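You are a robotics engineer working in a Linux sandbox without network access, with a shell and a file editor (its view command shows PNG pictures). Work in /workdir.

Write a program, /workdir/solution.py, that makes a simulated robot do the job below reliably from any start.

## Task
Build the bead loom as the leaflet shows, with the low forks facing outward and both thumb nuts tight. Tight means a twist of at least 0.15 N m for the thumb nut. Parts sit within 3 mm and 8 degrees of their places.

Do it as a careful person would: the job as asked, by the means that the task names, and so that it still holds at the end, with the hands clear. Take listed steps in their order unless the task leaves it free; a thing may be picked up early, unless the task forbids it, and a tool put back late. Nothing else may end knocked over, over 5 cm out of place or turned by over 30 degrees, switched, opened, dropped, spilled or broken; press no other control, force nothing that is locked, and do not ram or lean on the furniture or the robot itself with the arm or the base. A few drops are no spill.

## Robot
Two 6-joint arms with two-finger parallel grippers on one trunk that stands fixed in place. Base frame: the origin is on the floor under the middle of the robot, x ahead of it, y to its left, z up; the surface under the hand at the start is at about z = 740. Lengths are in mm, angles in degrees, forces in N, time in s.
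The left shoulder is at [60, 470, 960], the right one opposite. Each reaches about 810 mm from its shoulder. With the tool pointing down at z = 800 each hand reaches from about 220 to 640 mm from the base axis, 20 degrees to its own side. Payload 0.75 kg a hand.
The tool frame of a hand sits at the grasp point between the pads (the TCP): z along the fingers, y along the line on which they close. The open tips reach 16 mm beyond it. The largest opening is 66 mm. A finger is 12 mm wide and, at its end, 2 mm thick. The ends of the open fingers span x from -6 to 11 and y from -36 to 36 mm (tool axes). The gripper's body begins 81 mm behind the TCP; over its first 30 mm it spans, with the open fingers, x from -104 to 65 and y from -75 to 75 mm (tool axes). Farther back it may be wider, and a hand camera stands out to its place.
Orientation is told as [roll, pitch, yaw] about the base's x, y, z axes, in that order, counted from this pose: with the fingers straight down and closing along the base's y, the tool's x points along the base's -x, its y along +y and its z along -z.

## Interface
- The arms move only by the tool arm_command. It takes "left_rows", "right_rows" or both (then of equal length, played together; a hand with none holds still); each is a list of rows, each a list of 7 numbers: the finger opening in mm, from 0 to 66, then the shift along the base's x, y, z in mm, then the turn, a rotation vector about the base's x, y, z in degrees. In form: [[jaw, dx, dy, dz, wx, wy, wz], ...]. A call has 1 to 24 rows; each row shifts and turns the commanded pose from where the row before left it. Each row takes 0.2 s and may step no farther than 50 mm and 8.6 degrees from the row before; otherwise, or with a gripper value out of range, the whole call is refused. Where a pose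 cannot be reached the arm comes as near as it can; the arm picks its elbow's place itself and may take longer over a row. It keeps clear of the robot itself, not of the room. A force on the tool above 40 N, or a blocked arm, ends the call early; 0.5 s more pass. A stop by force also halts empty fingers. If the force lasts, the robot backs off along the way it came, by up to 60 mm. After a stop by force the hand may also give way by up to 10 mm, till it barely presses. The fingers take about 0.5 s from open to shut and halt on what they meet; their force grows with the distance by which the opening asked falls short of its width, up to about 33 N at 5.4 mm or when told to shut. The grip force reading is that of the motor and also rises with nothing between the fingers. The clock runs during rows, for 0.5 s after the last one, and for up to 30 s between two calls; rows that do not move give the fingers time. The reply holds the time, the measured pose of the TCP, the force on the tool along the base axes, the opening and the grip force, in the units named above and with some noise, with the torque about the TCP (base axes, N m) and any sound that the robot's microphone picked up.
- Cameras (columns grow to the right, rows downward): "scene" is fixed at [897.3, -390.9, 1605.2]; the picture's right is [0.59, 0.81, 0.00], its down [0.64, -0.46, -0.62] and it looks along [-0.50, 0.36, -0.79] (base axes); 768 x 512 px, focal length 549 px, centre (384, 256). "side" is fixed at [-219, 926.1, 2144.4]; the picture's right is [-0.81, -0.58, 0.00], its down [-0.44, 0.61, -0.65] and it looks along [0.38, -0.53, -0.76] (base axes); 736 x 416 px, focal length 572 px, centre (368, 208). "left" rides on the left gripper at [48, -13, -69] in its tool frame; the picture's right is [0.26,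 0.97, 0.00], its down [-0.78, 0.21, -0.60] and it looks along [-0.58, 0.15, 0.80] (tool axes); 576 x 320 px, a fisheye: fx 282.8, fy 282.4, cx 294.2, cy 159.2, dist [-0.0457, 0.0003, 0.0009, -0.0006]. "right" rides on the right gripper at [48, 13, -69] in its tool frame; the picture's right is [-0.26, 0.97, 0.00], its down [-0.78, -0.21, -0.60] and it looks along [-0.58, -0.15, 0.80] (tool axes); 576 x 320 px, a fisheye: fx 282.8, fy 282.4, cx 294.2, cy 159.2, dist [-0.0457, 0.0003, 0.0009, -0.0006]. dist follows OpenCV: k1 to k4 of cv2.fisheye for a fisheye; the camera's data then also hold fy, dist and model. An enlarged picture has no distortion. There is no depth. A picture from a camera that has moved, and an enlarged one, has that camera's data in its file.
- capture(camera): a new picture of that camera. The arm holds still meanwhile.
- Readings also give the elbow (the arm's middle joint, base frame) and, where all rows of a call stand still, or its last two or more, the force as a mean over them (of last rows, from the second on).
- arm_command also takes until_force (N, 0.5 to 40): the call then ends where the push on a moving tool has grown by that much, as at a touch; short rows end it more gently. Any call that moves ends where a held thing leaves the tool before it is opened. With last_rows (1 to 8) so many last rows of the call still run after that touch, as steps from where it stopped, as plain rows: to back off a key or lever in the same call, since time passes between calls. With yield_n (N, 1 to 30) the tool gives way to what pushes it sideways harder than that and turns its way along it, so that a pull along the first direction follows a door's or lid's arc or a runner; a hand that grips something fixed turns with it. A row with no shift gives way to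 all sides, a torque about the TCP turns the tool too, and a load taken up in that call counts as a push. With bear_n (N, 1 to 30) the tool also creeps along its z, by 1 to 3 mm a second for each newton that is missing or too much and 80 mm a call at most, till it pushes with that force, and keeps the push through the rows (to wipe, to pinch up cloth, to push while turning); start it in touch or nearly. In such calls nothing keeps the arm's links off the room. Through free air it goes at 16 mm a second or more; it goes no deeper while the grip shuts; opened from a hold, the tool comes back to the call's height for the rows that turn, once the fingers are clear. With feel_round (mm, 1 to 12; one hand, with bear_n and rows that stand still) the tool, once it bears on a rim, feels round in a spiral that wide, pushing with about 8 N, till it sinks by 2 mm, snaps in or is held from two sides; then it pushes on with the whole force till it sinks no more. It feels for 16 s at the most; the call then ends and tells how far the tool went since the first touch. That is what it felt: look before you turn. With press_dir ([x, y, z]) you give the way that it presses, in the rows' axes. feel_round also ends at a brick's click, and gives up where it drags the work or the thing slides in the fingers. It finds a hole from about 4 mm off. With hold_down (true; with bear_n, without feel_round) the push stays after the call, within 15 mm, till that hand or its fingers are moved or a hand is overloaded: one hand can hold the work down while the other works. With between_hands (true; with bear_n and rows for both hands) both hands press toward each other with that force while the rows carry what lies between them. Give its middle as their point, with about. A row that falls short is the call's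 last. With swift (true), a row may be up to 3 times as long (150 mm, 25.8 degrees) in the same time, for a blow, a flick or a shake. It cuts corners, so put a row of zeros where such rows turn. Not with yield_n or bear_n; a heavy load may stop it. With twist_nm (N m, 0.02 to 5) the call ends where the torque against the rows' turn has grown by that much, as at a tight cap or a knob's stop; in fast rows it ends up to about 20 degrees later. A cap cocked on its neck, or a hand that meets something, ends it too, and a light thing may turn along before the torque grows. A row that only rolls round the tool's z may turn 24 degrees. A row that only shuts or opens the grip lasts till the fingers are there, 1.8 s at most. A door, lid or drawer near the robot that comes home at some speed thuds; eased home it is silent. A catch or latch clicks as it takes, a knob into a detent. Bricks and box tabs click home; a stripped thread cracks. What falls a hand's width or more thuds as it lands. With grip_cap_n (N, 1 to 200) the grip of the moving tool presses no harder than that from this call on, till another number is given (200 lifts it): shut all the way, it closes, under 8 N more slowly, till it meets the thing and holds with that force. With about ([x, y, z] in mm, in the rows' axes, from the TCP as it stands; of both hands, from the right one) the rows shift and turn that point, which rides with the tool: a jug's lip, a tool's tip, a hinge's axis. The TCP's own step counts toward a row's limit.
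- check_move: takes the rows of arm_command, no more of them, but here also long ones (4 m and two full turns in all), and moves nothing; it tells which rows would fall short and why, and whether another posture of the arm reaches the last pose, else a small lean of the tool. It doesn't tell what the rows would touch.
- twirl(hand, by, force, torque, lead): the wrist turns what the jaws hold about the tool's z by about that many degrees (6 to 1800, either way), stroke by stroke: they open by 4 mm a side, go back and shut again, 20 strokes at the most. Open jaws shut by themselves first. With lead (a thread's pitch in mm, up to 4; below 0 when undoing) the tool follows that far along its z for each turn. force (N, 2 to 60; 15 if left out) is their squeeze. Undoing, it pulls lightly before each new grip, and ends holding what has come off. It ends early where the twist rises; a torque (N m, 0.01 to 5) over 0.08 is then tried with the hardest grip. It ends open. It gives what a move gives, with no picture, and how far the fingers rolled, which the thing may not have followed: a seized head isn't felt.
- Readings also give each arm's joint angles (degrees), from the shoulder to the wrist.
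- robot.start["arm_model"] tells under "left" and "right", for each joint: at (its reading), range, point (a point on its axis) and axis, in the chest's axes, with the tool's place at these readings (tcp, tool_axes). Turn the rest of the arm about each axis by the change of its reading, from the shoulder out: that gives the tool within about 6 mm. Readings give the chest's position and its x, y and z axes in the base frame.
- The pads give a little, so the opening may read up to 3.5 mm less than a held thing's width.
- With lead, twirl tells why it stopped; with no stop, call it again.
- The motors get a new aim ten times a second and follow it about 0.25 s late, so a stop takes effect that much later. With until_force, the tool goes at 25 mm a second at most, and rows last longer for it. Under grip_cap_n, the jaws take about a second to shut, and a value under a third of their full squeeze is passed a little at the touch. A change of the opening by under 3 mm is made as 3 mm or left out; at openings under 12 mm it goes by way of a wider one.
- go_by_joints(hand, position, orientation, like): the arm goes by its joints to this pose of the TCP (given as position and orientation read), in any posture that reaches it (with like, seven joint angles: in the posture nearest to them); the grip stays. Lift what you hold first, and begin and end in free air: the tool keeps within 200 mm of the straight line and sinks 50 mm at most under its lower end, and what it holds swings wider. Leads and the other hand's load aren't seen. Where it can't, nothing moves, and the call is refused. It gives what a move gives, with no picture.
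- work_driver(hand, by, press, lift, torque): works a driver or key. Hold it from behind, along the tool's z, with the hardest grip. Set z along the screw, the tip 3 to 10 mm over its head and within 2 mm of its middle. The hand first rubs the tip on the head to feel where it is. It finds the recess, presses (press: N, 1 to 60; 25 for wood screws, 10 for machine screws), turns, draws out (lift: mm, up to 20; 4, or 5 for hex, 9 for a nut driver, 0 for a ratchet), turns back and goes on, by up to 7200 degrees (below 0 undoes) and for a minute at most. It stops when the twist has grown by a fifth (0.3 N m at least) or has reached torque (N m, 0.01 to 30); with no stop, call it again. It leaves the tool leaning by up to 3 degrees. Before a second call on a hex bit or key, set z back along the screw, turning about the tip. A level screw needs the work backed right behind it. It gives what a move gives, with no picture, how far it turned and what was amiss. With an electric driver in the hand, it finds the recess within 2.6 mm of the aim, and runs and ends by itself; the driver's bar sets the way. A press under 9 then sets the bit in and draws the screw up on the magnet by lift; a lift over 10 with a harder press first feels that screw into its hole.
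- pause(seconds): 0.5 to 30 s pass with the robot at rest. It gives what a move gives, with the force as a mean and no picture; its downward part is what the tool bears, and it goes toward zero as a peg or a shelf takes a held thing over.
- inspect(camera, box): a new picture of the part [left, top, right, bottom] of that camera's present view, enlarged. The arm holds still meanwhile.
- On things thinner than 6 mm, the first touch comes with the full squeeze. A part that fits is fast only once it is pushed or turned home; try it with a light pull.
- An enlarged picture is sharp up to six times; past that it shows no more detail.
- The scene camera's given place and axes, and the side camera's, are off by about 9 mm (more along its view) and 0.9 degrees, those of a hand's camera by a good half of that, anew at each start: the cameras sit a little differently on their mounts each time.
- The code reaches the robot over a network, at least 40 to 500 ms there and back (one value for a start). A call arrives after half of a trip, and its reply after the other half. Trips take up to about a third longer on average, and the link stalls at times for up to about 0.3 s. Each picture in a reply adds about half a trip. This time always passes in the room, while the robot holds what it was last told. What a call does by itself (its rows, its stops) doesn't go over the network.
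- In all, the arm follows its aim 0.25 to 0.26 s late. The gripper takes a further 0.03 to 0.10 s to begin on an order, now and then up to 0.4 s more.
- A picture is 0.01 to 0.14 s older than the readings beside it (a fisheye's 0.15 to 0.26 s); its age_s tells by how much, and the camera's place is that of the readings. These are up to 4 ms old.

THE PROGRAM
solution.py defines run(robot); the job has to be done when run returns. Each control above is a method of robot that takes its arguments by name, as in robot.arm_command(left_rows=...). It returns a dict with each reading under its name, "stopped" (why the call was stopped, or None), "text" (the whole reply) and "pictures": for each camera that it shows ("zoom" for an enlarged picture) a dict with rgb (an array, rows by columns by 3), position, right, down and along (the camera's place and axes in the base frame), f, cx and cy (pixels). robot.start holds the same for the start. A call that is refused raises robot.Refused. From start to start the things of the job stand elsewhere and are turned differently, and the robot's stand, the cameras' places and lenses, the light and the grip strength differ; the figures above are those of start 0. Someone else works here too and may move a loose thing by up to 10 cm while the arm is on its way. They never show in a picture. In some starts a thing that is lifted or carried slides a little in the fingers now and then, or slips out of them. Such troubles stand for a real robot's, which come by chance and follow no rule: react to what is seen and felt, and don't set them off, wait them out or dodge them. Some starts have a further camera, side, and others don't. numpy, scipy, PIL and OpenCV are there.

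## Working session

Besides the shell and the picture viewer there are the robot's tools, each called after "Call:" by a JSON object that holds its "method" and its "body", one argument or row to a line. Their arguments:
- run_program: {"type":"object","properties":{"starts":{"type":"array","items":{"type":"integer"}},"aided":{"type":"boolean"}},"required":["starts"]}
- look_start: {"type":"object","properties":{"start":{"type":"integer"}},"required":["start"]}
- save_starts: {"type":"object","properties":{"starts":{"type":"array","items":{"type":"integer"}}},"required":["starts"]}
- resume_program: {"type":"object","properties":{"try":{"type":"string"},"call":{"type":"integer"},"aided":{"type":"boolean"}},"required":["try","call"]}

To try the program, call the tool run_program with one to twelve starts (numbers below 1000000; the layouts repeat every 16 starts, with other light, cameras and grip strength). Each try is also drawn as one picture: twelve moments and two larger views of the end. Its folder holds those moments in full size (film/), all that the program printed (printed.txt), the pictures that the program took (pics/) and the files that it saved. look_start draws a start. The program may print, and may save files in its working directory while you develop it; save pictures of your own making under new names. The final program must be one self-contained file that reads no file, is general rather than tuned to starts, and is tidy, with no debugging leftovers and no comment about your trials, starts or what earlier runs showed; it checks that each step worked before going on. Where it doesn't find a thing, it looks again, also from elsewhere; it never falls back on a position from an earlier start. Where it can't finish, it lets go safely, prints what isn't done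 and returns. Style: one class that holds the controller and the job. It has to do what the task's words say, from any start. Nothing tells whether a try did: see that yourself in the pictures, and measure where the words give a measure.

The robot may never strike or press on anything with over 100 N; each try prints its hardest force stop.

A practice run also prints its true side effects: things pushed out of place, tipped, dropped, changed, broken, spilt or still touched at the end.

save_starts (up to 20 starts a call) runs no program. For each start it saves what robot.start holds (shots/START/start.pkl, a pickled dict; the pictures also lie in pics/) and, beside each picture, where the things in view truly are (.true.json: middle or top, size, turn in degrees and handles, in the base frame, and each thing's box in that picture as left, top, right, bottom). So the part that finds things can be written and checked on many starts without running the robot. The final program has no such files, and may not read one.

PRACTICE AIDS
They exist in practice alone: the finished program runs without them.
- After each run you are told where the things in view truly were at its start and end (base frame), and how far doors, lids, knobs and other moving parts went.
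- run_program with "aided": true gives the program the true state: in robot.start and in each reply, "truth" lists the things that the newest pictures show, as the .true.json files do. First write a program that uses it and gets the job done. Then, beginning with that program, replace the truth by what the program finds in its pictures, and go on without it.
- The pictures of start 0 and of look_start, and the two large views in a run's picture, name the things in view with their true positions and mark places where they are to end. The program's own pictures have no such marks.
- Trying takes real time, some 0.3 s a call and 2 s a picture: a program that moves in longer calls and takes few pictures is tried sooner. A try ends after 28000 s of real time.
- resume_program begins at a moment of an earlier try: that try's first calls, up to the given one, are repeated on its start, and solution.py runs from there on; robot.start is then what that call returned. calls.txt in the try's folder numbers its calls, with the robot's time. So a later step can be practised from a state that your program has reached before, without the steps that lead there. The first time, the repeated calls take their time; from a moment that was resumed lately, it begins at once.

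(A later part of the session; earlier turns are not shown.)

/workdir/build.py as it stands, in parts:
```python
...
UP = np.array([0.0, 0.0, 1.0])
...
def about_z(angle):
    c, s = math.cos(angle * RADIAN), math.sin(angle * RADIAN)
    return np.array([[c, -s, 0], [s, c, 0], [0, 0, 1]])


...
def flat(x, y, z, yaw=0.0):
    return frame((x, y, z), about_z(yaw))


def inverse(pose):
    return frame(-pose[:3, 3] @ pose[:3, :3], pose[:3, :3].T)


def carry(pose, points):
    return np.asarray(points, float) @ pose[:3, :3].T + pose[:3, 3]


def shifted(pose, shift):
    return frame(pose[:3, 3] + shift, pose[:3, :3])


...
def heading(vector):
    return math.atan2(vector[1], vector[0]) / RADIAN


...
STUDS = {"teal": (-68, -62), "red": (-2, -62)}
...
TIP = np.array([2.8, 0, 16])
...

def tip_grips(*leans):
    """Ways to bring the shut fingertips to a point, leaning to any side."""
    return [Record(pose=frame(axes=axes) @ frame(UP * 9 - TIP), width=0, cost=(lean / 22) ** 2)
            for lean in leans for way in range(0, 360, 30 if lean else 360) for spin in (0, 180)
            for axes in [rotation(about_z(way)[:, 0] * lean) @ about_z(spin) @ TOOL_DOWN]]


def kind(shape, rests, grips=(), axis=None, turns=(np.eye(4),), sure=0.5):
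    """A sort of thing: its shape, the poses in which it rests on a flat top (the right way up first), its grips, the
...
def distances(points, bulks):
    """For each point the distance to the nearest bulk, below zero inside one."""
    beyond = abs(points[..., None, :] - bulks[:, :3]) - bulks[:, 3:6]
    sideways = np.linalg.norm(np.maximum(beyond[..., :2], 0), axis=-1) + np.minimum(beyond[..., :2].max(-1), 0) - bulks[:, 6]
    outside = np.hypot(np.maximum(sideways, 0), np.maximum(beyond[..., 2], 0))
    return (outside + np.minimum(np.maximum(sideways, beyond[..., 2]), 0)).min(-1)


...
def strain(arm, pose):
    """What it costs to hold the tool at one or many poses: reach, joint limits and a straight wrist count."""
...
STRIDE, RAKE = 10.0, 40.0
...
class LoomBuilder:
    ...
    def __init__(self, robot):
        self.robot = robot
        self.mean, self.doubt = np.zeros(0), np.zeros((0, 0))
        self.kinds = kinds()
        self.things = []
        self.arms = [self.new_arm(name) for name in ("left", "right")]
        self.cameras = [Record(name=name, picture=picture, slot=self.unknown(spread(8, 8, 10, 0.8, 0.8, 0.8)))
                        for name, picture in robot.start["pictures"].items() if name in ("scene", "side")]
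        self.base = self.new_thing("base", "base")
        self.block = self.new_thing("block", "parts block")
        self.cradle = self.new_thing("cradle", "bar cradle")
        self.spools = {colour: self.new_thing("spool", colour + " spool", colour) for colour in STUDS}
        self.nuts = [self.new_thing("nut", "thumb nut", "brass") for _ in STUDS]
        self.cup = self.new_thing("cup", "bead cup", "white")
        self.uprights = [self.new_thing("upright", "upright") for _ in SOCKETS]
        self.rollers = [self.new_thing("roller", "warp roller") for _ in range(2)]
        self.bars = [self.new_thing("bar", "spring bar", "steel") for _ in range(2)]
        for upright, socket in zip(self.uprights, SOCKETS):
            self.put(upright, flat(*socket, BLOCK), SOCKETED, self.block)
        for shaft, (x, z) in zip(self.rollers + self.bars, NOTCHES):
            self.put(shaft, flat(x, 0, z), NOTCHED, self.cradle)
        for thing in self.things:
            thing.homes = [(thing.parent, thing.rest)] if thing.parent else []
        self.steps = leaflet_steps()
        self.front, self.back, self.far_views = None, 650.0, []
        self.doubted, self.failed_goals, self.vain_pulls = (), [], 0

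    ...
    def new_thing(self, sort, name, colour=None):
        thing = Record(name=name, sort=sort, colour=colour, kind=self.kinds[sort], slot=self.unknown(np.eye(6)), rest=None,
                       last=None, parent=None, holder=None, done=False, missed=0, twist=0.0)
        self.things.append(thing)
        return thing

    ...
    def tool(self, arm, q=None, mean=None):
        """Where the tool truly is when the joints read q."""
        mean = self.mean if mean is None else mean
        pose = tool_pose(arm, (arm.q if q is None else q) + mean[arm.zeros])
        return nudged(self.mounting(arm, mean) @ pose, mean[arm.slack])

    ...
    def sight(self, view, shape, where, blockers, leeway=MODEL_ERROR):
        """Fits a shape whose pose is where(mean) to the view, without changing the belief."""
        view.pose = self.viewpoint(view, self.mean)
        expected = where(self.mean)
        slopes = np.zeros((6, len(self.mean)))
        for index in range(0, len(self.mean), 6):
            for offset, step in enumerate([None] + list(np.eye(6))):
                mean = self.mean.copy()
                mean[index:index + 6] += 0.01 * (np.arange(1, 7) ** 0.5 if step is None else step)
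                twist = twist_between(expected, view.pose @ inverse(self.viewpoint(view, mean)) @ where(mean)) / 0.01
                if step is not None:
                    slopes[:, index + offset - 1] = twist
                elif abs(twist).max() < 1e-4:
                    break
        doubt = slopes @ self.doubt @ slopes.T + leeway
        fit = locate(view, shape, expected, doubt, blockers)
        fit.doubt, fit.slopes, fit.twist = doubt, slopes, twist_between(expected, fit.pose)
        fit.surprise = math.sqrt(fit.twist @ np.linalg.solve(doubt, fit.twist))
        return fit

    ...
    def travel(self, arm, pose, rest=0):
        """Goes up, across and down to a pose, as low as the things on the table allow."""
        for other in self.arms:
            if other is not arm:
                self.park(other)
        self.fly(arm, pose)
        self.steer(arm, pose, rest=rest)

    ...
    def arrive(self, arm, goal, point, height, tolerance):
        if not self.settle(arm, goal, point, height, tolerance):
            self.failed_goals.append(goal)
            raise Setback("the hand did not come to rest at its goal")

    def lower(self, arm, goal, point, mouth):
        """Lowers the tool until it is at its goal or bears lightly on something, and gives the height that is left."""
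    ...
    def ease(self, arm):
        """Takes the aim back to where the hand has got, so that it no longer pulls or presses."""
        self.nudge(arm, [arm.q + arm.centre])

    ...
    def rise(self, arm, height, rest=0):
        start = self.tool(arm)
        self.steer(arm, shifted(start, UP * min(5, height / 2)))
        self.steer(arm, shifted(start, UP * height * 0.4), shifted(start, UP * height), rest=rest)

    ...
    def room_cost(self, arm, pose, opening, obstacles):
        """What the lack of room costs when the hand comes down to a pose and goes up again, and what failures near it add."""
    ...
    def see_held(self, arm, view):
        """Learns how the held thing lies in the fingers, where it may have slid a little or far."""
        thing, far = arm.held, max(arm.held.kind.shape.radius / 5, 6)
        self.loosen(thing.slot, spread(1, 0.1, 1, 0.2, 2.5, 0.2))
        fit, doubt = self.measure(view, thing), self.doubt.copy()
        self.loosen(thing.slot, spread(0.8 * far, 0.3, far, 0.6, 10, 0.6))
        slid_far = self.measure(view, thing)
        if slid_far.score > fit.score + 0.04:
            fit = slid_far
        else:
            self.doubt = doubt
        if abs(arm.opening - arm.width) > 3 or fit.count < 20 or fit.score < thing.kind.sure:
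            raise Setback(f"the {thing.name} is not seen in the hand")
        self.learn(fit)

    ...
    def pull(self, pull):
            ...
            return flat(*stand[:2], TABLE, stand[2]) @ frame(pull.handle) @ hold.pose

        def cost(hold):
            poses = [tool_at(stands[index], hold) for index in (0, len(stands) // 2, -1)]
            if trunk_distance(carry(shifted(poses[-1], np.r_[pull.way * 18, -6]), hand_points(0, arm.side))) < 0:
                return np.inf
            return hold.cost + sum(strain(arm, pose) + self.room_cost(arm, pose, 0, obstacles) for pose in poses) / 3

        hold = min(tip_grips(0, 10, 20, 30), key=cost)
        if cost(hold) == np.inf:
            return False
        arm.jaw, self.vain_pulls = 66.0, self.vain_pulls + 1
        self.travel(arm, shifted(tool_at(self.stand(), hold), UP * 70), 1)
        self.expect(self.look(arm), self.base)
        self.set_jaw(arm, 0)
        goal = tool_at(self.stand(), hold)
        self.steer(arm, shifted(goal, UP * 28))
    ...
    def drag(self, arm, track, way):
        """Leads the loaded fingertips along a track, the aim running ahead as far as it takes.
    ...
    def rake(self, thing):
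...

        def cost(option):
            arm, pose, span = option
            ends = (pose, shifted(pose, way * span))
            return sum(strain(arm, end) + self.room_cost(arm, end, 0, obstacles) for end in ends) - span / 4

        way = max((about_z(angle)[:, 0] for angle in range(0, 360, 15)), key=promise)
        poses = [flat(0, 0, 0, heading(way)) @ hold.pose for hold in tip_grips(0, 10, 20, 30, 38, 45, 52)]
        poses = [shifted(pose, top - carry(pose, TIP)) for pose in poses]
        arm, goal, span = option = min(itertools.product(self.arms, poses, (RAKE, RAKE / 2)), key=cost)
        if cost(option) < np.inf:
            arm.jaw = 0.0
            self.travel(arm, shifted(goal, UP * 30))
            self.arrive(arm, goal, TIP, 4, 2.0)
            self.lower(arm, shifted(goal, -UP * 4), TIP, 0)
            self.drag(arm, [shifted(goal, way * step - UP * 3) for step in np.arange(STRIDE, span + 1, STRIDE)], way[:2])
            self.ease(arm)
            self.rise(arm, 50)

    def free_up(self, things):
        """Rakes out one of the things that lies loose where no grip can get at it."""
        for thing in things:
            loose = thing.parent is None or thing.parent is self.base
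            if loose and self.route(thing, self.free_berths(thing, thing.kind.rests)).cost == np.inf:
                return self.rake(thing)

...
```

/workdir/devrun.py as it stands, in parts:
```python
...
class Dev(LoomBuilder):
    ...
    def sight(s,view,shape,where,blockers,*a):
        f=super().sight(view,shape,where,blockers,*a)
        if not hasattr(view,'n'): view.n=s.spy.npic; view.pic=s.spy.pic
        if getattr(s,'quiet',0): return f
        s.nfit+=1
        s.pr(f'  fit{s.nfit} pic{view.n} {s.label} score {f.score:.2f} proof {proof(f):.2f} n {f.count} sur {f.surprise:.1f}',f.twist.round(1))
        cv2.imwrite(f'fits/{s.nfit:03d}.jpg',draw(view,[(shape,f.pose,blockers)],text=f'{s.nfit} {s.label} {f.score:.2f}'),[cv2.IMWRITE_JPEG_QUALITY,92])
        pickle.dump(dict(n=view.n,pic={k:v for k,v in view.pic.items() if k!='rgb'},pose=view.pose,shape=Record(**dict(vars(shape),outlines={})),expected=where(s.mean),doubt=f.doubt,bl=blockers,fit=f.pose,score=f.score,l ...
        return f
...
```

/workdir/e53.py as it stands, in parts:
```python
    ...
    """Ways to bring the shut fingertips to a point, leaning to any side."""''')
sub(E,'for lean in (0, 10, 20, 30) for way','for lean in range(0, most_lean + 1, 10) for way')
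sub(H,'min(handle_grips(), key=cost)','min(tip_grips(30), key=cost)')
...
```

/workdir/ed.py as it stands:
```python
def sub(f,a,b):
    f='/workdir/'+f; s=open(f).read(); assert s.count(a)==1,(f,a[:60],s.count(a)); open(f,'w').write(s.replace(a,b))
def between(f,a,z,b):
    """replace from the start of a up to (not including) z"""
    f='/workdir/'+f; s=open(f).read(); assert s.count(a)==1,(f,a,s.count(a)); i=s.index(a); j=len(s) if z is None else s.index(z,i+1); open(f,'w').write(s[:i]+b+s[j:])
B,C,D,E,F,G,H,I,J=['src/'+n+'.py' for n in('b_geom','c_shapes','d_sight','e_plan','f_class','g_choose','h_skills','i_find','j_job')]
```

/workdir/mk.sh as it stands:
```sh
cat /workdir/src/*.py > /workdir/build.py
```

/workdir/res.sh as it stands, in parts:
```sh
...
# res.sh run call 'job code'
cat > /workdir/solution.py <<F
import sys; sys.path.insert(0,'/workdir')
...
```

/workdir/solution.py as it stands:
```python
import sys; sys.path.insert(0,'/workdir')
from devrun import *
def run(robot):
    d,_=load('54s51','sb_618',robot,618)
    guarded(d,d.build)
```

```bash
cd /workdir && for d in runs/04[0-9]_* runs/05[0-4]_*; do if ! grep -q DROP $d/log.txt 2>/dev/null; then grep -H "REPORT Setback" $d/log.txt 2>/dev/null| grep -E "left the fingers|not seen in the hand|slid in" | sed 's/runs.0//;s/_start/s/;s/.log.txt//' | head -3; fi; done | cut -c1-100; echo; grep -B7 -A9 "not seen in the hand" runs/052_start47/log.txt | cut -c1-140;  grep -B6 -A5 "left the fingers" runs/052_start63/log.txt | cut -c1-140
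```

```text
40s16:[454] REPORT Setback: the thumb nut has left the fingers.
41s23:[600] REPORT Setback: the thumb nut has left the fingers.
52s47:[200] REPORT Setback: the thumb nut is not seen in the hand.
52s63:[189] REPORT Setback: the thumb nut has left the fingers.

[192]   settle 0 [0.8  0.48] rot [ 0.3 -0.3 -0.2] 4 calls
[198]   fit65 pic37 base score 0.86 proof 0.86 n 209 sur 0.8 [ 0.5 -0.1  0.1  0.   0.  -0. ]
[198]   fit66 pic37 thumb nut(held) score 0.80 proof 0.80 n 79 sur 1.1 [ 0.2  0.2  1.1 -0.3  0.5  0. ]
[198]   fit67 pic37 thumb nut(held) score 0.91 proof 0.91 n 66 sur 5.5 [ -3.  -15.4 -27.1   2.8  -0.3  -0. ]
[200]   fit68 pic38 base score 0.89 proof 0.89 n 205 sur 0.6 [0.1 0.1 0.  0.  0.  0.1]
[200]   fit69 pic38 thumb nut(held) score 0.18 proof 0.18 n 69 sur 1.0 [-0.2 -0.6  0.6  1.1 -0.3 -0. ]
[200]   fit70 pic38 thumb nut(held) score 0.39 proof 0.39 n 78 sur 6.1 [ 3.9 21.1 21.4 -4.5  2.5 -0.1]
[200] REPORT Setback: the thumb nut is not seen in the hand.
[216]   lower [ 1.36 -3.54] F [-6.3  6.7  1.3] 11 calls
[225]   fit71 pic39 base score 0.86 proof 0.86 n 205 sur 0.8 [ 0.1 -0.1 -0.3  0.1  0.   0. ]
[225]   fit72 pic39 thumb nut score 0.39 proof 0.39 n 48 sur 4.5 [-4.5  3.7 -6.8 -7.9 -3.2 -0. ]
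[225]   fit73 pic39 thumb nut score 0.41 proof 0.41 n 51 sur 2.8 [-1.3  3.7 -4.8 -4.  -2.4  0. ]
[225]   match thumb nut pic39 close 1s 0.89@394,80,27/-0/t0 0.58@396,78,27/180/t180 0.51@396,78,31/153/t90 0.43@394,80,31/-47/t90
[225]   fit74 pic39 thumb nut score 0.89 proof 0.89 n 50 sur 0.2 [-0.  -0.   0.1 -0.  -0.  -0.1]
[230]   fit75 pic40 thumb nut score 0.79 proof 0.79 n 45 sur 1.4 [-1.   0.7  0.8  0.3  0.1 -0.7]
[230] RECOG thumb nut True [381.  89. 761.] 130
[230] MOVE thumb nut [394.  80. 761.] left lean 0 w 24 cost 0.7 to seat [ -2. -62.  56.]
[176]   fit59 pic32 teal spool score 0.85 proof 0.85 n 93 sur 1.7 [-0.8  0.   0.2  0.4  1.2 -0. ]
[176]   sits teal spool True [-0.8  0.   0.2] tilt 1.2
[176] MOVE thumb nut [418. 500. 740.] left lean 0 w 24 cost 0.2 to seat [ -2. -62.  56.]
[179]   fit60 pic33 thumb nut score 0.71 proof 0.71 n 64 sur 0.9 [ 0.  -0.3  0.7 -0.   0.  11.9]
[185]   settle 0 [1.14 0.23] rot [-0.5  0.3  0.9] 5 calls
[188]   !! arm_command stopped in row 2 (left hand): the held thing left the tool; the commanded pose is now the measured one ['stopped in r
[189] REPORT Setback: the thumb nut has left the fingers.
[197]   fit61 pic34 parts block score 0.88 proof 0.88 n 100 sur 0.9 [ 0.4  0.3 -0.  -0.1 -0.1  0.1]
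[197]   match thumb nut pic34 close 1s 0.81@438,469,7/-1/t0 0.77@439,469,7/180/t180 0.53@439,469,12/-1/t90 0.47@437,469,11/-172/t90
[197]   fit62 pic34 thumb nut score 0.77 proof 0.77 n 65 sur 0.4 [-0.   0.   0.4  0.1 -0.  -1.3]
[200]   fit63 pic35 thumb nut score 0.70 proof 0.70 n 61 sur 0.6 [ 0.  -0.4 -0.2 -0.  -0.1  0.1]
[200] RECOG thumb nut True [419. 499. 793.] 130
```

```bash
cd /workdir && python3 -c "
import cv2,numpy as np
ims=[cv2.imread(f'runs/052_start47/fits/{n:03d}.jpg') for n in (66,67,69)]; print(ims[0].shape)
h,w=ims[0].shape[:2]
cv2.imwrite('/tmp/f.png',np.hstack([cv2.resize(im[h//4:h*3//4+20,w//3:w*2//3],None,fx=2.4*576/w,fy=2.4*576/w,interpolation=cv2.INTER_CUBIC) for im in ims]))"
```

```text
(576, 576, 3)
```

View /tmp/f.png

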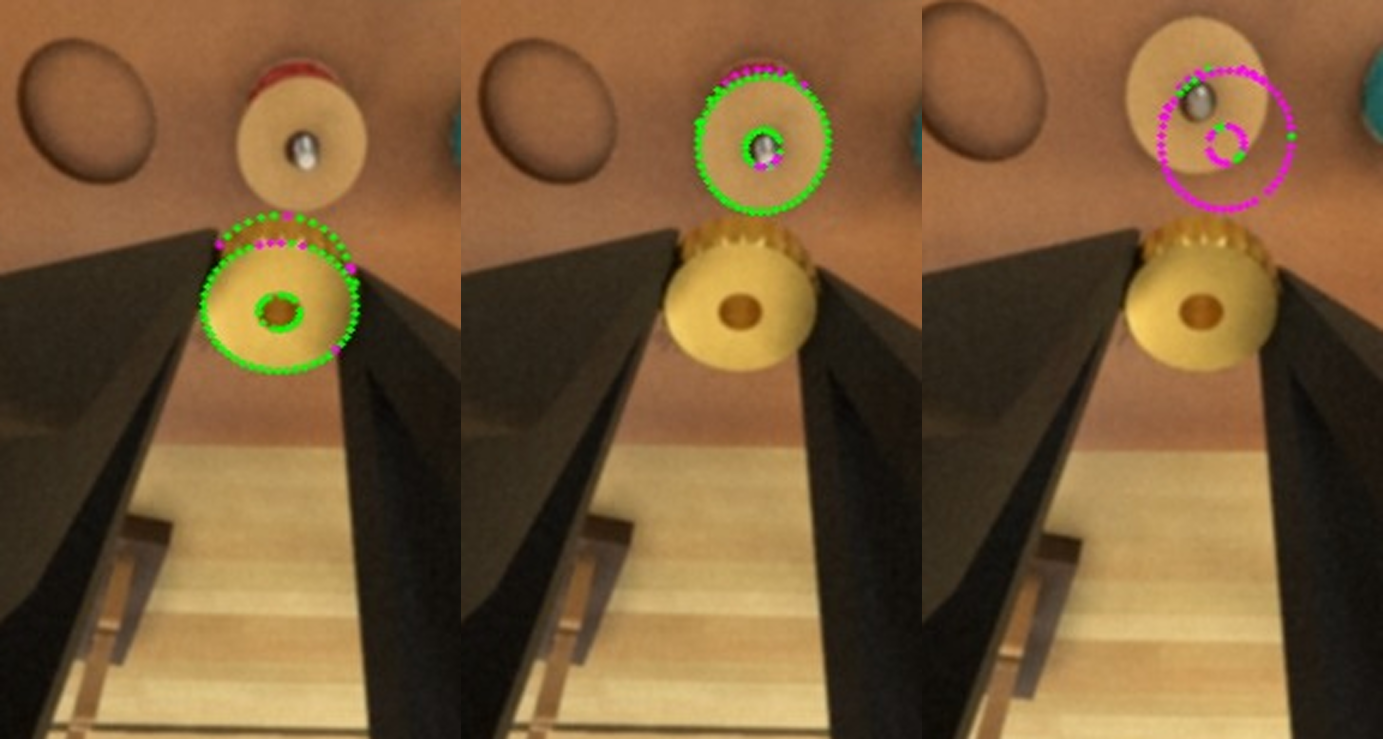

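```bash
cd /workdir && cat > e56.py <<'EOF'
from ed import *
sub(E,'''def tip_grips(*leans):
    """Ways to bring the shut fingertips to a point, leaning to any side."""''','''def tip_grips():
    """Ways to bring the shut fingertips down to a point, leaning to any side."""''')
sub(E,'for lean in leans for way','for lean in (0, 10, 20, 30) for way')
sub(H,'tip_grips(0, 10, 20, 30), key','tip_grips(), key')
between(H,'        def cost(option):\n            arm, pose, span = option','    def free_up(self','''        def cost(option):
            arm, pose = option
            return sum(strain(arm, end) + self.room_cost(arm, end, 0, obstacles) for end in (pose, shifted(pose, way * RAKE)))

        way = max((about_z(angle)[:, 0] for angle in range(0, 360, 15)), key=promise)
        poses = [flat(0, 0, 0, heading(way)) @ hold.pose for hold in tip_grips()]
        arm, goal = min(itertools.product(self.arms, [shifted(pose, top - carry(pose, TIP)) for pose in poses]), key=cost)
        if cost((arm, goal)) < np.inf:
            arm.jaw = 0.0
            self.travel(arm, shifted(goal, UP * 30))
            self.arrive(arm, goal, TIP, 4, 2.0)
            self.lower(arm, shifted(goal, -UP * 4), TIP, 0)
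            self.drag(arm, [shifted(goal, way * step - UP * 3) for step in np.arange(STRIDE, RAKE + 1, STRIDE)], way[:2])
            self.ease(arm)
            self.rise(arm, 50)

''')
sub(H,'''        if slid_far.score > fit.score + 0.04:
''','''        pads = carry(inverse(slid_far.pose) @ self.tool(arm), np.linspace(TIP - UP * 24, TIP, 7))
        if slid_far.score > fit.score + 0.04 and distances(pads, thing.kind.shape.bulks).min() < 3:
''')
sub(H,'''where it may have slid a little or far."""''','''where it may have slid a little or far, but not off the pads."""''')
EOF
python3 e56.py; sh mk.sh; awk 'length>130' build.py; python3 - <<'EOF'
import glob,re,numpy as np,collections
# how often the far fit was preferred, and by how much
rows=[]
for f in sorted(glob.glob('/workdir/runs/05[0-4]_*/log.txt')):
    L=[l for l in open(f) if '(held)' in l]
    for a,b in zip(L[::2],L[1::2]):
        sa,sb=[float(re.search(r'score (\S+)',x).group(1)) for x in (a,b)]
        if sb>sa+0.04: rows.append((f.split('/')[-2][1:].replace('_start','s'),b.split()[1],re.search(r'pic\d+ (.*)\(held',b).group(1),sa,sb,b[b.index('sur'):].strip()))
print(len(rows)); 
for r in rows[:30]: print(*r)
EOF
```

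```text
6
50s46 fit176 upright 0.74 0.79 sur 2.5 [ 1.6  0.8 -3.3  3.4  0.5  5.6]
51s41 fit143 upright 0.42 0.55 sur 4.2 [  0.   -3.3 -34.9  -6.5  -0.2  -2.1]
51s41 fit146 upright 0.49 0.73 sur 2.6 [  0.1   4.4 -12.5   6.8   0.2   1. ]
52s47 fit67 thumb nut 0.8 0.91 sur 5.5 [ -3.  -15.4 -27.1   2.8  -0.3  -0. ]
52s47 fit70 thumb nut 0.18 0.39 sur 6.1 [ 3.9 21.1 21.4 -4.5  2.5 -0.1]
54s41 fit145 upright 0.56 0.69 sur 2.1 [-0.6  5.2  0.8 15.6  2.   0.9]
```

```bash
cd /workdir && grep -B7 -A12 "fit143 " runs/051_start41/log.txt | cut -c1-130; python3 -c "
import cv2,numpy as np
ims=[cv2.imread(f'runs/051_start41/fits/{n:03d}.jpg') for n in (142,143,146)]
h,w=ims[0].shape[:2]
cv2.imwrite('/tmp/f.png',np.hstack([cv2.resize(im[40:h-100,w//4:w*3//4],None,fx=1.4,fy=1.4,interpolation=cv2.INTER_CUBIC) for im in ims]))"
```

```text
[550] MOVE upright [379.   5. 774.] right lean -9 w 12 cost 0.5 to seat [122.  80.  20.]
[556]   fit139 pic69 base score 0.89 proof 0.89 n 129 sur 0.9 [ 0.5  0.3  0.   0.  -0.   0. ]
[556]   fit140 pic69 upright score 0.74 proof 0.74 n 119 sur 1.3 [ 0.1  0.3  0.2  0.  -0.1 -0.1]
[564]   settle 0 [ 0.2  -3.03] rot [1.4 1.2 0. ] 7 calls
[568] DROP upright [ 452. -114.  820.] u 0.83
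[573]   fit141 pic70 base score 0.82 proof 0.82 n 107 sur 2.8 [-1.4  0.3 -0.2  0.   0.1  0.3]
[573]   fit142 pic70 upright(held) score 0.42 proof 0.42 n 104 sur 6.3 [-2.3  3.9 -0.4 -6.4 -2.9 -0.4]
[573]   fit143 pic70 upright(held) score 0.55 proof 0.55 n 125 sur 4.2 [  0.   -3.3 -34.9  -6.5  -0.2  -2.1]
[575]   fit144 pic71 base score 0.85 proof 0.85 n 111 sur 1.9 [ 0.2  0.8  0.5  0.2  0.  -0.1]
[575]   fit145 pic71 upright(held) score 0.49 proof 0.49 n 118 sur 1.6 [ 0.1 -0.  -0.9 -0.7 -0.5 -0.2]
[575]   fit146 pic71 upright(held) score 0.73 proof 0.73 n 113 sur 2.6 [  0.1   4.4 -12.5   6.8   0.2   1. ]
[583]   settle 16.0 [ 0.37 14.7 ] rot [ 0.5  0.8 -0.3] 7 calls
[590]   lower [0.64 0.5 ] F [-1.3 -0.9  7.8] 7 calls
[596]   fit147 pic72 base score 0.79 proof 0.79 n 193 sur 0.8 [ 0.4  0.1 -0.1 -0.  -0.  -0. ]
[596]   fit148 pic72 upright score 0.80 proof 0.80 n 104 sur 1.1 [ 0.4 -0.3  0.6  0.1 -0.1  0.3]
[596]   sits upright True [0.3 0.3 0.5] tilt 0.2
[596] MOVE upright [495. 378. 759.] left lean -36 w 12 cost 4.3 to seat [122. -20.  20.]
[600]   fit149 pic73 parts block score 0.80 proof 0.80 n 425 sur 1.8 [-0.7  0.2  0.3  0.2 -0.1 -0.1]
[600]   fit150 pic73 upright score 0.77 proof 0.77 n 136 sur 0.5 [ 0.   0.1  0.1  0.1 -0.  -0. ]
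[605]   settle 0 [1.29 0.53] rot [-0.1  0.2  0.1] 4 calls
```

View /tmp/f.png

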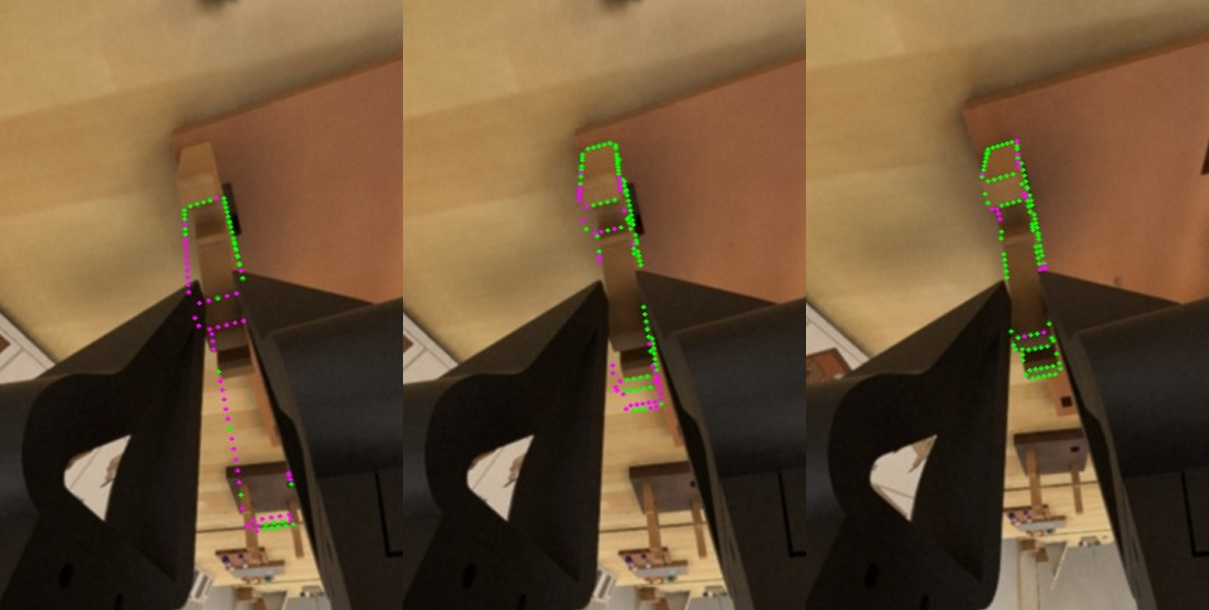

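```bash
cd /workdir && python3 - <<'EOF'
from ed import *
sub(H,'thing.kind.shape.bulks).min() < 3:','thing.kind.shape.bulks).min() < 6:')
EOF
sh mk.sh; cp build.py solution.py; python3 - <<'EOF'
import ast,re,collections
src=open('/workdir/solution.py').read(); t=ast.parse(src)
words=collections.Counter(re.findall(r'[A-Za-z_]\w*',re.sub(r'""".*?"""','',src,flags=re.S)))
print('defs once:',[n.name for n in ast.walk(t) if isinstance(n,(ast.FunctionDef,ast.ClassDef)) and words[n.name]<2])
print('consts once:',[x.id for n in t.body if isinstance(n,ast.Assign) for x in ast.walk(n.targets[0]) if isinstance(x,ast.Name) and words[x.id]<2])
st={n.attr for n in ast.walk(t) if isinstance(n,ast.Attribute) and isinstance(n.ctx,ast.Store)}|{k.arg for n in ast.walk(t) if isinstance(n,ast.Call) and getattr(n.func,'id','')=='Record' for k in n.keywords}
ld={n.attr for n in ast.walk(t) if isinstance(n,ast.Attribute) and isinstance(n.ctx,ast.Load)}
print('attrs never read:',st-ld)
for f in ast.walk(t):
    if isinstance(f,ast.FunctionDef):
        s={n.id for n in ast.walk(f) if isinstance(n,ast.Name) and isinstance(n.ctx,ast.Store)}|{a.arg for a in f.args.args}
        l={n.id for n in ast.walk(f) if isinstance(n,ast.Name) and isinstance(n.ctx,ast.Load)}
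        if s-l-{'_','self'}: print(f.name,'unused',s-l-{'_','self'})
print([ (i+1,l) for i,l in enumerate(src.split('\n')) if '#' in l and '-----' not in l]); print(len(src.split('\n')),'lines', 'open(' in src, '\n\n\n\n' in src)
EOF
awk 'length>130' solution.py
```

```text
defs once: []
consts once: []
attrs never read: {'cup', 'spools', 'surprise'}
[]
2229 lines False True
```

```bash
cd /workdir && python3 - <<'EOF'
from ed import *
sub(F,'''        fit.surprise = math.sqrt(fit.twist @ np.linalg.solve(doubt, fit.twist))
''','')
sub(F,'''        self.spools = {colour: self.new_thing("spool", colour + " spool", colour) for colour in STUDS}
''','''        for colour in STUDS:
            self.new_thing("spool", colour + " spool", colour)
''')
sub(F,'        self.cup = self.new_thing("cup"','        self.new_thing("cup"')
s=open(B).read(); open(B,'w').write(s.rstrip('\n')+'\n')
s=open('devrun.py').read().replace("        f=super().sight(view,shape,where,blockers,*a)\n","        f=super().sight(view,shape,where,blockers,*a); f.surprise=math.sqrt(f.twist@np.linalg.solve(f.doubt,f.twist))\n"); open('devrun.py','w').write(s)
EOF
sh mk.sh; cp build.py solution.py; python3 -c "
import solution; s=open('solution.py').read(); print('\n\n\n\n' in s)"; grep -n -B3 -A2 "^# -----" solution.py | sed -n 1,24p | cut -c1-60; md5sum solution.py
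```

```text
False
10-from scipy.spatial import ConvexHull
11-
12-
13:# -------------------------------------------------------
14-
15-UP = np.array([0.0, 0.0, 1.0])
--
95-    return (angle + 180) % 360 - 180
96-
97-
98:# -------------------------------------------------------
99-
100-JOINTS = [0, 1, 3, 4, 5, 6]
--
150-    return np.array([twist_between(pose, tool_pose(arm, 
151-
152-
153:# ------------------------------------------------------
154-
155-TABLE = 740.0
--
356-    return points[ConvexHull(points).vertices]
357-
358-
51a5f322e16b6e1b2ddbd7d86d3b4485  solution.py
```

Call:
{"method": "run_program", "body": {
  "starts": [64,65,66,67,68,69,70,71]
}}

```text
start 64: the program ran to its end; ended at 1334 s after 906 calls; force stops 0; side effects: none; picture: runs/057_start64/film.png
truly, at the start (base frame, mm): loom base middle [461.0, -3.0, 773.0], turned 83.0 degrees; loom upright middle [519.0, 392.0, 790.0], turned -61.0 degrees; loom upright middle [457.0, 357.0, 790.0], turned -61.0 degrees; loom upright middle [566.0, 308.0, 790.0], turned -61.0 degrees; loom upright middle [503.0, 273.0, 790.0], turned -61.0 degrees; warp roller middle [518.0, -222.0, 761.0], turned -90.0 degrees; spring bar middle [518.0, -273.0, 759.0], turned -90.0 degrees; warp roller middle [518.0, -322.0, 761.0], turned -90.0 degrees; spring bar middle [518.0, -373.0, 759.0], turned -90.0 degrees; teal thread spool middle [373.0, 280.0, 758.0], turned 102.0 degrees; red thread spool middle [341.0, -236.0, 758.0], turned 41.0 degrees; bead cup middle [348.0, -462.0, 754.0], turned -54.0 degrees; thumb nut middle [357.0, 335.0, 746.0], turned 87.0 degrees; thumb nut middle [310.0, -163.0, 746.0], turned -71.0 degrees; parts block middle [509.0, 336.0, 749.0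], turned -61.0 degrees; bar cradle middle [518.0, -298.0, 751.0], turned -90.0 degrees
truly, at the end (base frame, mm): loom base middle [324.0, 56.0, 773.0], turned 93.0 degrees; loom upright middle [338.0, 184.0, 792.0], turned 93.0 degrees; loom upright middle [238.0, 178.0, 792.0], turned 93.0 degrees; loom upright middle [351.0, -68.0, 792.0], turned -87.0 degrees; loom upright middle [251.0, -73.0, 792.0], turned -87.0 degrees; warp roller middle [289.0, 194.0, 791.0], turned 93.0 degrees; spring bar middle [290.0, 164.0, 827.0], turned -87.0 degrees; warp roller middle [301.0, -83.0, 791.0], turned -87.0 degrees; spring bar middle [300.0, -54.0, 827.0], turned -87.0 degrees; teal thread spool middle [389.0, -8.0, 778.0], turned 27.0 degrees; red thread spool middle [386.0, 58.0, 778.0], turned -10.0 degrees; bead cup middle [381.0, 126.0, 767.0], turned -92.0 degrees; thumb nut middle [386.0, 58.0, 802.0], turned -163.0 degrees; thumb nut middle [390.0, -8.0, 802.0], turned 63.0 degrees; white earring box middle [372.0, -818.0, 753.0], turned -94.0 degrees; teal bracelet box middle [285.0, -930.0, 753.0], turned -88.0 degrees
The loom is built.

start 65: the program ran to its end; ended at 1827 s after 1038 calls; force stops 0; side effects: none; picture: runs/057_start65/film.png
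truly, at the start (base frame, mm): loom base middle [465.0, 56.0, 773.0], turned 71.0 degrees; loom upright middle [485.0, 403.0, 790.0], turned -113.0 degrees; loom upright middle [419.0, 431.0, 790.0], turned -113.0 degrees; loom upright middle [448.0, 315.0, 790.0], turned -113.0 degrees; loom upright middle [381.0, 342.0, 790.0], turned -113.0 degrees; warp roller middle [511.0, -214.0, 761.0], turned -86.0 degrees; spring bar middle [514.0, -264.0, 759.0], turned -86.0 degrees; warp roller middle [517.0, -314.0, 761.0], turned -86.0 degrees; spring bar middle [521.0, -364.0, 759.0], turned -86.0 degrees; teal thread spool middle [276.0, 166.0, 758.0], turned -124.0 degrees; red thread spool middle [307.0, -426.0, 758.0], turned -23.0 degrees; bead cup middle [366.0, -365.0, 754.0], turned 90.0 degrees; thumb nut middle [300.0, 396.0, 746.0], turned -93.0 degrees; thumb nut middle [303.0, -209.0, 746.0], turned 19.0 degrees; parts block middle [435.0, 376.0, 749.0], turned -113.0 degrees; bar cradle middle [516.0, -290.0, 751.0], turned -86.0 degrees
truly, at the end (base frame, mm): loom base middle [366.0, -22.0, 773.0], turned 70.0 degrees; loom upright middle [334.0, 124.0, 792.0], turned 70.0 degrees; loom upright middle [428.0, 90.0, 792.0], turned 70.0 degrees; loom upright middle [343.0, -147.0, 792.0], turned -110.0 degrees; loom upright middle [249.0, -113.0, 792.0], turned -110.0 degrees; warp roller middle [386.0, 119.0, 791.0], turned -110.0 degrees; spring bar middle [376.0, 91.0, 827.0], turned -110.0 degrees; warp roller middle [293.0, -142.0, 791.0], turned -110.0 degrees; spring bar middle [302.0, -115.0, 827.0], turned -110.0 degrees; teal thread spool middle [401.0, -107.0, 778.0], turned -149.0 degrees; red thread spool middle [424.0, -45.0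, 778.0], turned -82.0 degrees; bead cup middle [446.0, 20.0, 767.0], turned -34.0 degrees; thumb nut middle [402.0, -107.0, 802.0], turned -81.0 degrees; thumb nut middle [424.0, -45.0, 802.0], turned 126.0 degrees; white earring box middle [372.0, -768.0, 753.0], turned -94.0 degrees; teal bracelet box middle [285.0, -880.0, 753.0], turned -88.0 degrees
Setback: the thumb nut has left the fingers.
The loom is built.

start 66: the program ran to its end; ended at 1549 s after 1000 calls; force stops 0; side effects: none; picture: runs/057_start66/film.png
truly, at the start (base frame, mm): loom base middle [483.0, -105.0, 773.0], turned 44.0 degrees; loom upright middle [528.0, 244.0, 790.0], turned -83.0 degrees; loom upright middle [457.0, 236.0, 790.0], turned -83.0 degrees; loom upright middle [540.0, 149.0, 790.0], turned -83.0 degrees; loom upright middle [468.0, 140.0, 790.0], turned -83.0 degrees; warp roller middle [574.0, -349.0, 761.0], turned -90.0 degrees; spring bar middle [573.0, -399.0, 759.0], turned -90.0 degrees; warp roller middle [573.0, -449.0, 761.0], turned -90.0 degrees; spring bar middle [573.0, -499.0, 759.0], turned -90.0 degrees; teal thread spool middle [667.0, 149.0, 758.0], turned -88.0 degrees; red thread spool middle [424.0, -327.0, 758.0], turned -112.0 degrees; bead cup middle [420.0, -487.0, 754.0], turned 89.0 degrees; thumb nut middle [616.0, 293.0, 746.0], turned 67.0 degrees; thumb nut middle [437.0, -382.0, 746.0], turned 129.0 degrees; grooved sorting board middle [670.0, 865.0, 746.0], turned -90.0 degrees
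truly, at the end (base frame, mm): loom base middle [354.0, -100.0, 773.0], turned 91.0 degrees; loom upright middle [372.0, 26.0, 792.0], turned 91.0 degrees; loom upright middle [277.0, -228.0, 792.0], turned -89.0 degrees; loom upright middle [272.0, 24.0, 792.0], turned 91.0 degrees; loom upright middle [377.0, -226.0, 792.0], turned -89.0 degrees; warp roller middle [328.0, -239.0, 791.0], turned -89.0 degrees; spring bar middle [327.0, -210.0, 827.0], turned -89.0 degrees; warp roller middle [322.0, 38.0, 791.0], turned -89.0 degrees; spring bar middle [324.0, 9.0, 827.0], turned -89.0 degrees; teal thread spool middle [418.0, -167.0, 778.0], turned -94.0 degrees; red thread spool middle [417.0, -101.0, 778.0], turned -93.0 degrees; bead cup middle [413.0, -33.0, 767.0], turned 70.0 degrees; thumb nut middle [416.0, -101.0, 802.0], turned 145.0 degrees; thumb nut middle [418.0, -167.0, 802.0], turned -97.0 degrees; white earring box middle [422.0, -918.0, 753.0], turned -94.0 degrees
The loom is built.

start 67: the program ran to its end; ended at 1663 s after 922 calls; force stops 0; side effects: none; picture: runs/057_start67/film.png
truly, at the start (base frame, mm): loom base middle [378.0, -14.0, 773.0], turned 94.0 degrees; loom upright middle [585.0, 336.0, 790.0], turned -64.0 degrees; loom upright middle [521.0, 304.0, 790.0], turned -64.0 degrees; loom upright middle [628.0, 250.0, 790.0], turned -64.0 degrees; loom upright middle [563.0, 218.0, 790.0], turned -64.0 degrees; warp roller middle [495.0, -248.0, 761.0], turned -82.0 degrees; spring bar middle [502.0, -298.0, 759.0], turned -82.0 degrees; warp roller middle [509.0, -347.0, 761.0], turned -82.0 degrees; spring bar middle [516.0, -397.0, 759.0], turned -82.0 degrees; teal thread spool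 middle [302.0, 219.0, 758.0], turned 23.0 degrees; red thread spool middle [591.0, -141.0, 758.0], turned -12.0 degrees; bead cup middle [325.0, -372.0, 754.0], turned -147.0 degrees; thumb nut middle [396.0, 224.0, 746.0], turned -76.0 degrees; thumb nut middle [383.0, -302.0, 746.0], turned 106.0 degrees; parts block middle [572.0, 280.0, 749.0], turned -64.0 degrees; bar cradle middle [506.0, -323.0, 751.0], turned -82.0 degrees
truly, at the end (base frame, mm): loom base middle [348.0, -30.0, 773.0], turned 89.0 degrees; loom upright middle [370.0, 96.0, 792.0], turned 89.0 degrees; loom upright middle [366.0, -156.0, 792.0], turned -91.0 degrees; loom upright middle [266.0, -154.0, 792.0], turned -90.0 degrees; loom upright middle [270.0, 98.0, 792.0], turned 89.0 degrees; warp roller middle [315.0, -168.0, 791.0], turned -91.0 degrees; spring bar middle [317.0, -138.0, 827.0], turned -91.0 degrees; warp roller middle [322.0, 110.0, 791.0], turned 89.0 degrees; spring bar middle [321.0, 80.0, 827.0], turned -91.0 degrees; teal thread spool middle [409.0, -98.0, 778.0], turned -9.0 degrees; red thread spool middle [410.0, -34.0, 778.0], turned -4.0 degrees; bead cup middle [409.0, 36.0, 767.0], turned 92.0 degrees; thumb nut middle [409.0, -99.0, 802.0], turned -32.0 degrees; thumb nut middle [410.0, -33.0, 802.0], turned -131.0 degrees; white earring box middle [422.0, -818.0, 753.0], turned -94.0 degrees; teal bracelet box middle [335.0, -930.0, 753.0], turned -88.0 degrees
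The loom is built.

start 68: the program ran to its end; ended at 1791 s after 981 calls; force stops 0; side effects: none; picture: runs/057_start68/film.png
truly, at the start (base frame, mm): loom base middle [479.0, 24.0, 773.0], turned -92.0 degrees; loom upright middle [636.0, 372.0, 790.0], turned -72.0 degrees; loom upright middle [567.0, 350.0, 790.0], turned -72.0 degrees; loom upright middle [666.0, 281.0, 790.0], turned -72.0 degrees; loom upright middle [597.0, 259.0, 790.0], turned -72.0 degrees; warp roller middle [589.0, -222.0, 761.0], turned -62.0 degrees; spring bar middle [612.0, -266.0, 759.0], turned -62.0 degrees; warp roller middle [635.0, -310.0, 761.0], turned -62.0 degrees; spring bar middle [658.0, -355.0, 759.0], turned -62.0 degrees; teal thread spool middle [624.0, 138.0, 758.0], turned -174.0 degrees; red thread spool middle [464.0, -243.0, 758.0], turned 161.0 degrees; bead cup middle [452.0, -487.0, 754.0], turned -180.0 degrees; thumb nut middle [426.0, 374.0, 746.0], turned -79.0 degrees; thumb nut middle [403.0, -189.0, 746.0], turned 91.0 degrees; bar cradle middle [624.0, -289.0, 751.0], turned -62.0 degrees
truly, at the end (base frame, mm): loom base middle [420.0, 56.0, 773.0], turned -100.0 degrees; loom upright middle [422.0, 184.0, 792.0], turned 80.0 degrees; loom upright middle [477.0, -81.0, 792.0], turned -100.0 degrees; loom upright middle [378.0, -65.0, 792.0], turned -100.0 degrees; loom upright middle [520.0, 167.0, 792.0], turned 80.0 degrees; warp roller middle [427.0, -85.0, 791.0], turned -100.0 degrees; spring bar middle [431.0, -56.0, 827.0], turned -99.0 degrees; warp roller middle [473.0, 189.0, 791.0], turned -100.0 degrees; spring bar middle [467.0, 159.0, 827.0], turned -100.0 degrees; teal thread spool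 middle [371.0, 133.0, 778.0], turned 59.0 degrees; red thread spool middle [360.0, 69.0, 778.0], turned -100.0 degrees; bead cup middle [350.0, 2.0, 767.0], turned -115.0 degrees; thumb nut middle [359.0, 69.0, 802.0], turned -14.0 degrees; thumb nut middle [370.0, 134.0, 802.0], turned 134.0 degrees; white earring box middle [472.0, -818.0, 753.0], turned -94.0 degrees; teal bracelet box middle [385.0, -930.0, 753.0], turned -88.0 degrees
The loom is built.

start 69: the program ran to its end; ended at 1505 s after 1014 calls; force stops 0; side effects: none; picture: runs/057_start69/film.png
truly, at the start (base frame, mm): loom base middle [514.0, -53.0, 773.0], turned -104.0 degrees; loom upright middle [647.0, 315.0, 790.0], turned -92.0 degrees; loom upright middle [576.0, 318.0, 790.0], turned -92.0 degrees; loom upright middle [643.0, 219.0, 790.0], turned -92.0 degrees; loom upright middle [571.0, 223.0, 790.0], turned -92.0 degrees; warp roller middle [564.0, -296.0, 761.0], turned -96.0 degrees; spring bar middle [558.0, -346.0, 759.0], turned -96.0 degrees; warp roller middle [553.0, -396.0, 761.0], turned -96.0 degrees; spring bar middle [547.0, -446.0, 759.0], turned -96.0 degrees; teal thread spool middle [307.0, 24.0, 758.0], turned 90.0 degrees; red thread spool middle [305.0, -122.0, 758.0], turned -143.0 degrees; bead cup middle [373.0, -320.0, 754.0], turned -97.0 degrees; thumb nut middle [295.0, 299.0, 746.0], turned -31.0 degrees; thumb nut middle [303.0, -343.0, 746.0], turned 24.0 degrees; parts block middle [610.0, 273.0, 749.0], turned -92.0 degrees; bar cradle middle [556.0, -372.0, 751.0], turned -96.0 degrees
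truly, at the end (base frame, mm): loom base middle [382.0, -89.0, 773.0], turned -68.0 degrees; loom upright middle [410.0, 58.0, 792.0], turned 112.0 degrees; loom upright middle [503.0, -176.0, 792.0], turned -68.0 degrees; loom upright middle [317.0, 21.0, 792.0], turned 112.0 degrees; loom upright middle [411.0, -213.0, 792.0], turned -68.0 degrees; warp roller middle [463.0, -205.0, 791.0], turned -68.0 degrees; spring bar middle [452.0, -178.0, 827.0], turned -68.0 degrees; warp roller middle [360.0, 53.0, 791.0], turned 112.0 degrees; spring bar middle [371.0, 25.0, 827.0], turned -68.0 degrees; teal thread spool middle [300.0, -48.0, 778.0], turned 50.0 degrees; red thread spool middle [324.0, -110.0, 778.0], turned -143.0 degrees; bead cup middle [352.0, -172.0, 767.0], turned -61.0 degrees; thumb nut middle [324.0, -110.0, 802.0], turned -64.0 degrees; thumb nut middle [300.0, -48.0, 802.0], turned 146.0 degrees; white earring box middle [422.0, -868.0, 753.0], turned -94.0 degrees; teal bracelet box middle [335.0, -980.0, 753.0], turned -88.0 degrees
The loom is built.

start 70: the program ran to its end; ended at 1415 s after 919 calls; force stops 0; side effects: none; picture: runs/057_start70/film.png
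truly, at the start (base frame, mm): loom base middle [469.0, -35.0, 773.0], turned 18.0 degrees; loom upright middle [634.0, 320.0, 790.0], turned -83.0 degrees; loom upright middle [563.0, 311.0, 790.0], turned -83.0 degrees; loom upright middle [647.0, 225.0, 790.0], turned -83.0 degrees; loom upright middle [575.0, 216.0, 790.0], turned -83.0 degrees; warp roller middle [519.0, -255.0, 761.0], turned -86.0 degrees; spring bar middle [523.0, -305.0, 759.0], turned -86.0 degrees; warp roller middle [526.0, -355.0, 761.0], turned -86.0 degrees; spring bar middle [529.0, -405.0, 759.0], turned -86.0 degrees; teal thread spool middle [317.0, 198.0, 758.0], turned -17.0 degrees; red thread spool middle [315.0, -235.0, 758.0], turned -3.0 degrees; bead cup middle [400.0, -279.0, 754.0], turned 169.0 degrees; thumb nut middle [381.0, 278.0, 746.0], turned 122.0 degrees; thumb nut middle [393.0, -462.0, 746.0], turned 55.0 degrees; parts block middle [604.0, 272.0, 749.0], turned -83.0 degrees
truly, at the end (base frame, mm): loom base middle [393.0, -14.0, 773.0], turned 3.0 degrees; loom upright middle [263.0, 59.0, 792.0], turned -177.0 degrees; loom upright middle [520.0, -26.0, 792.0], turned 3.0 degrees; loom upright middle [269.0, -41.0, 792.0], turned -177.0 degrees; loom upright middle [514.0, 74.0, 792.0], turned 3.0 degrees; warp roller middle [253.0, 9.0, 791.0], turned 3.0 degrees; spring bar middle [283.0, 11.0, 827.0], turned 3.0 degrees; warp roller middle [530.0, 25.0, 791.0], turned -177.0 degrees; spring bar middle [499.0, 23.0, 827.0], turned 3.0 degrees; teal thread spool middle [329.0, -80.0, 778.0], turned -116.0 degrees; red thread spool middle [394.0, -75.0, 778.0], turned 3.0 degrees; bead cup middle [463.0, -70.0, 767.0], turned -107.0 degrees;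 thumb nut middle [394.0, -76.0, 802.0], turned -180.0 degrees; thumb nut middle [329.0, -79.0, 802.0], turned -147.0 degrees; white earring box middle [422.0, -818.0, 753.0], turned -94.0 degrees; teal bracelet box middle [335.0, -930.0, 753.0], turned -88.0 degrees
Setback: the teal spool is not seen where it should be.
The loom is built.

start 71: the program ran to its end; ended at 1341 s after 970 calls; force stops 0; side effects: none; picture: runs/057_start71/film.png
truly, at the start (base frame, mm): loom base middle [561.0, -33.0, 773.0], turned -98.0 degrees; loom upright middle [594.0, 305.0, 790.0], turned -83.0 degrees; loom upright middle [522.0, 296.0, 790.0], turned -83.0 degrees; loom upright middle [605.0, 209.0, 790.0], turned -83.0 degrees; loom upright middle [534.0, 201.0, 790.0], turned -83.0 degrees; warp roller middle [585.0, -282.0, 761.0], turned -77.0 degrees; spring bar middle [597.0, -330.0, 759.0], turned -77.0 degrees; warp roller middle [608.0, -379.0, 761.0], turned -77.0 degrees; spring bar middle [620.0, -428.0, 759.0], turned -77.0 degrees; teal thread spool middle [674.0, 333.0, 758.0], turned 118.0 degrees; red thread spool middle [395.0, -80.0, 758.0], turned 54.0 degrees; bead cup middle [346.0, -368.0, 754.0], turned -105.0 degrees; thumb nut middle [348.0, 177.0, 746.0], turned 60.0 degrees; thumb nut middle [565.0, -515.0, 746.0], turned 177.0 degrees; parts block middle [563.0, 257.0, 749.0], turned -83.0 degrees
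truly, at the end (base frame, mm): loom base middle [404.0, -40.0, 773.0], turned -94.0 degrees; loom upright middle [393.0, 87.0, 792.0], turned 86.0 degrees; loom upright middle [492.0, 81.0, 792.0], turned 86.0 degrees; loom upright middle [375.0, -165.0, 792.0], turned -94.0 degrees; loom upright middle [475.0, -171.0, 792.0], turned -94.0 degrees; warp roller middle [444.0, 97.0, 791.0], turned -94.0 degrees; spring bar middle [443.0, 67.0, 827.0], turned -94.0 degrees; warp roller middle [424.0, -181.0, 791.0], turned -94.0 degrees; spring bar middle [428.0, -151.0, 827.0], turned -94.0 degrees; teal thread spool middle [347.0, 32.0, 778.0], turned 78.0 degrees; red thread spool middle [343.0, -34.0, 778.0], turned 60.0 degrees; bead cup middle [340.0, -102.0, 767.0], turned -58.0 degrees; thumb nut middle [347.0, 32.0, 802.0], turned 147.0 degrees; thumb nut middle [342.0, -34.0, 802.0], turned -27.0 degrees; white earring box middle [472.0, -868.0, 753.0], turned -94.0 degrees
The loom is built.
```

```bash
cd /workdir; ls runs/057_start65; head -c 600 runs/057_start65/calls.txt; grep -n -i "left the tool" runs/057_start65/calls.txt | head -3 | cut -c1-250; grep -c . runs/057_start65/calls.txt; grep -il "truly" runs/057_start65/* 2>/dev/null
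```

```text
calls.txt
film
film.png
pics
printed.txt
solution.py
1 3.6 s arm_command
2 9.3 s arm_command
3 10.9 s arm_command
4 11.3 s inspect
5 12.0 s inspect
6 12.7 s inspect
7 13.3 s inspect
8 13.9 s inspect
9 14.6 s inspect
10 29.6 s arm_command
11 30.7 s arm_command
12 32.0 s arm_command
13 32.5 s inspect
14 35.7 s arm_command
15 37.0 s arm_command
16 37.5 s inspect
17 40.9 s arm_command
18 42.2 s arm_command
19 42.7 s inspect
20 48.0 s arm_command
21 49.3 s arm_command
22 49.8 s inspect
23 56.3 s arm_command
24 62.0 s arm_command
25 63.4 s arm_command
26 63.8 s inspect
27 67.4 s arm_command
28 68.7 s arm_command
29 69.2 s inspect
30 74.8 s arm_command1038
runs/057_start65/solution.py
```

```bash
cd /workdir && python3 -c "
import cv2,glob,numpy as np
fs=sorted(glob.glob('runs/057_start65/pics/*.png'))[4:]; print(len(fs),fs[30])
ims=[]
for f in fs[30:70]:
    im=cv2.imread(f); h,w=im.shape[:2]; im=cv2.resize(im[h//6:h*5//6,w//6:w*5//6],(160,160),interpolation=cv2.INTER_AREA); cv2.putText(im,f.split('/')[-1][:3],(2,14),0,.5,(255,255,0),1); ims.append(im)
cv2.imwrite('/tmp/f.png',np.vstack([np.hstack(ims[i:i+10]) for i in range(0,40,10)]))"
```

```text
120 runs/057_start65/pics/1087_zoom.png
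```

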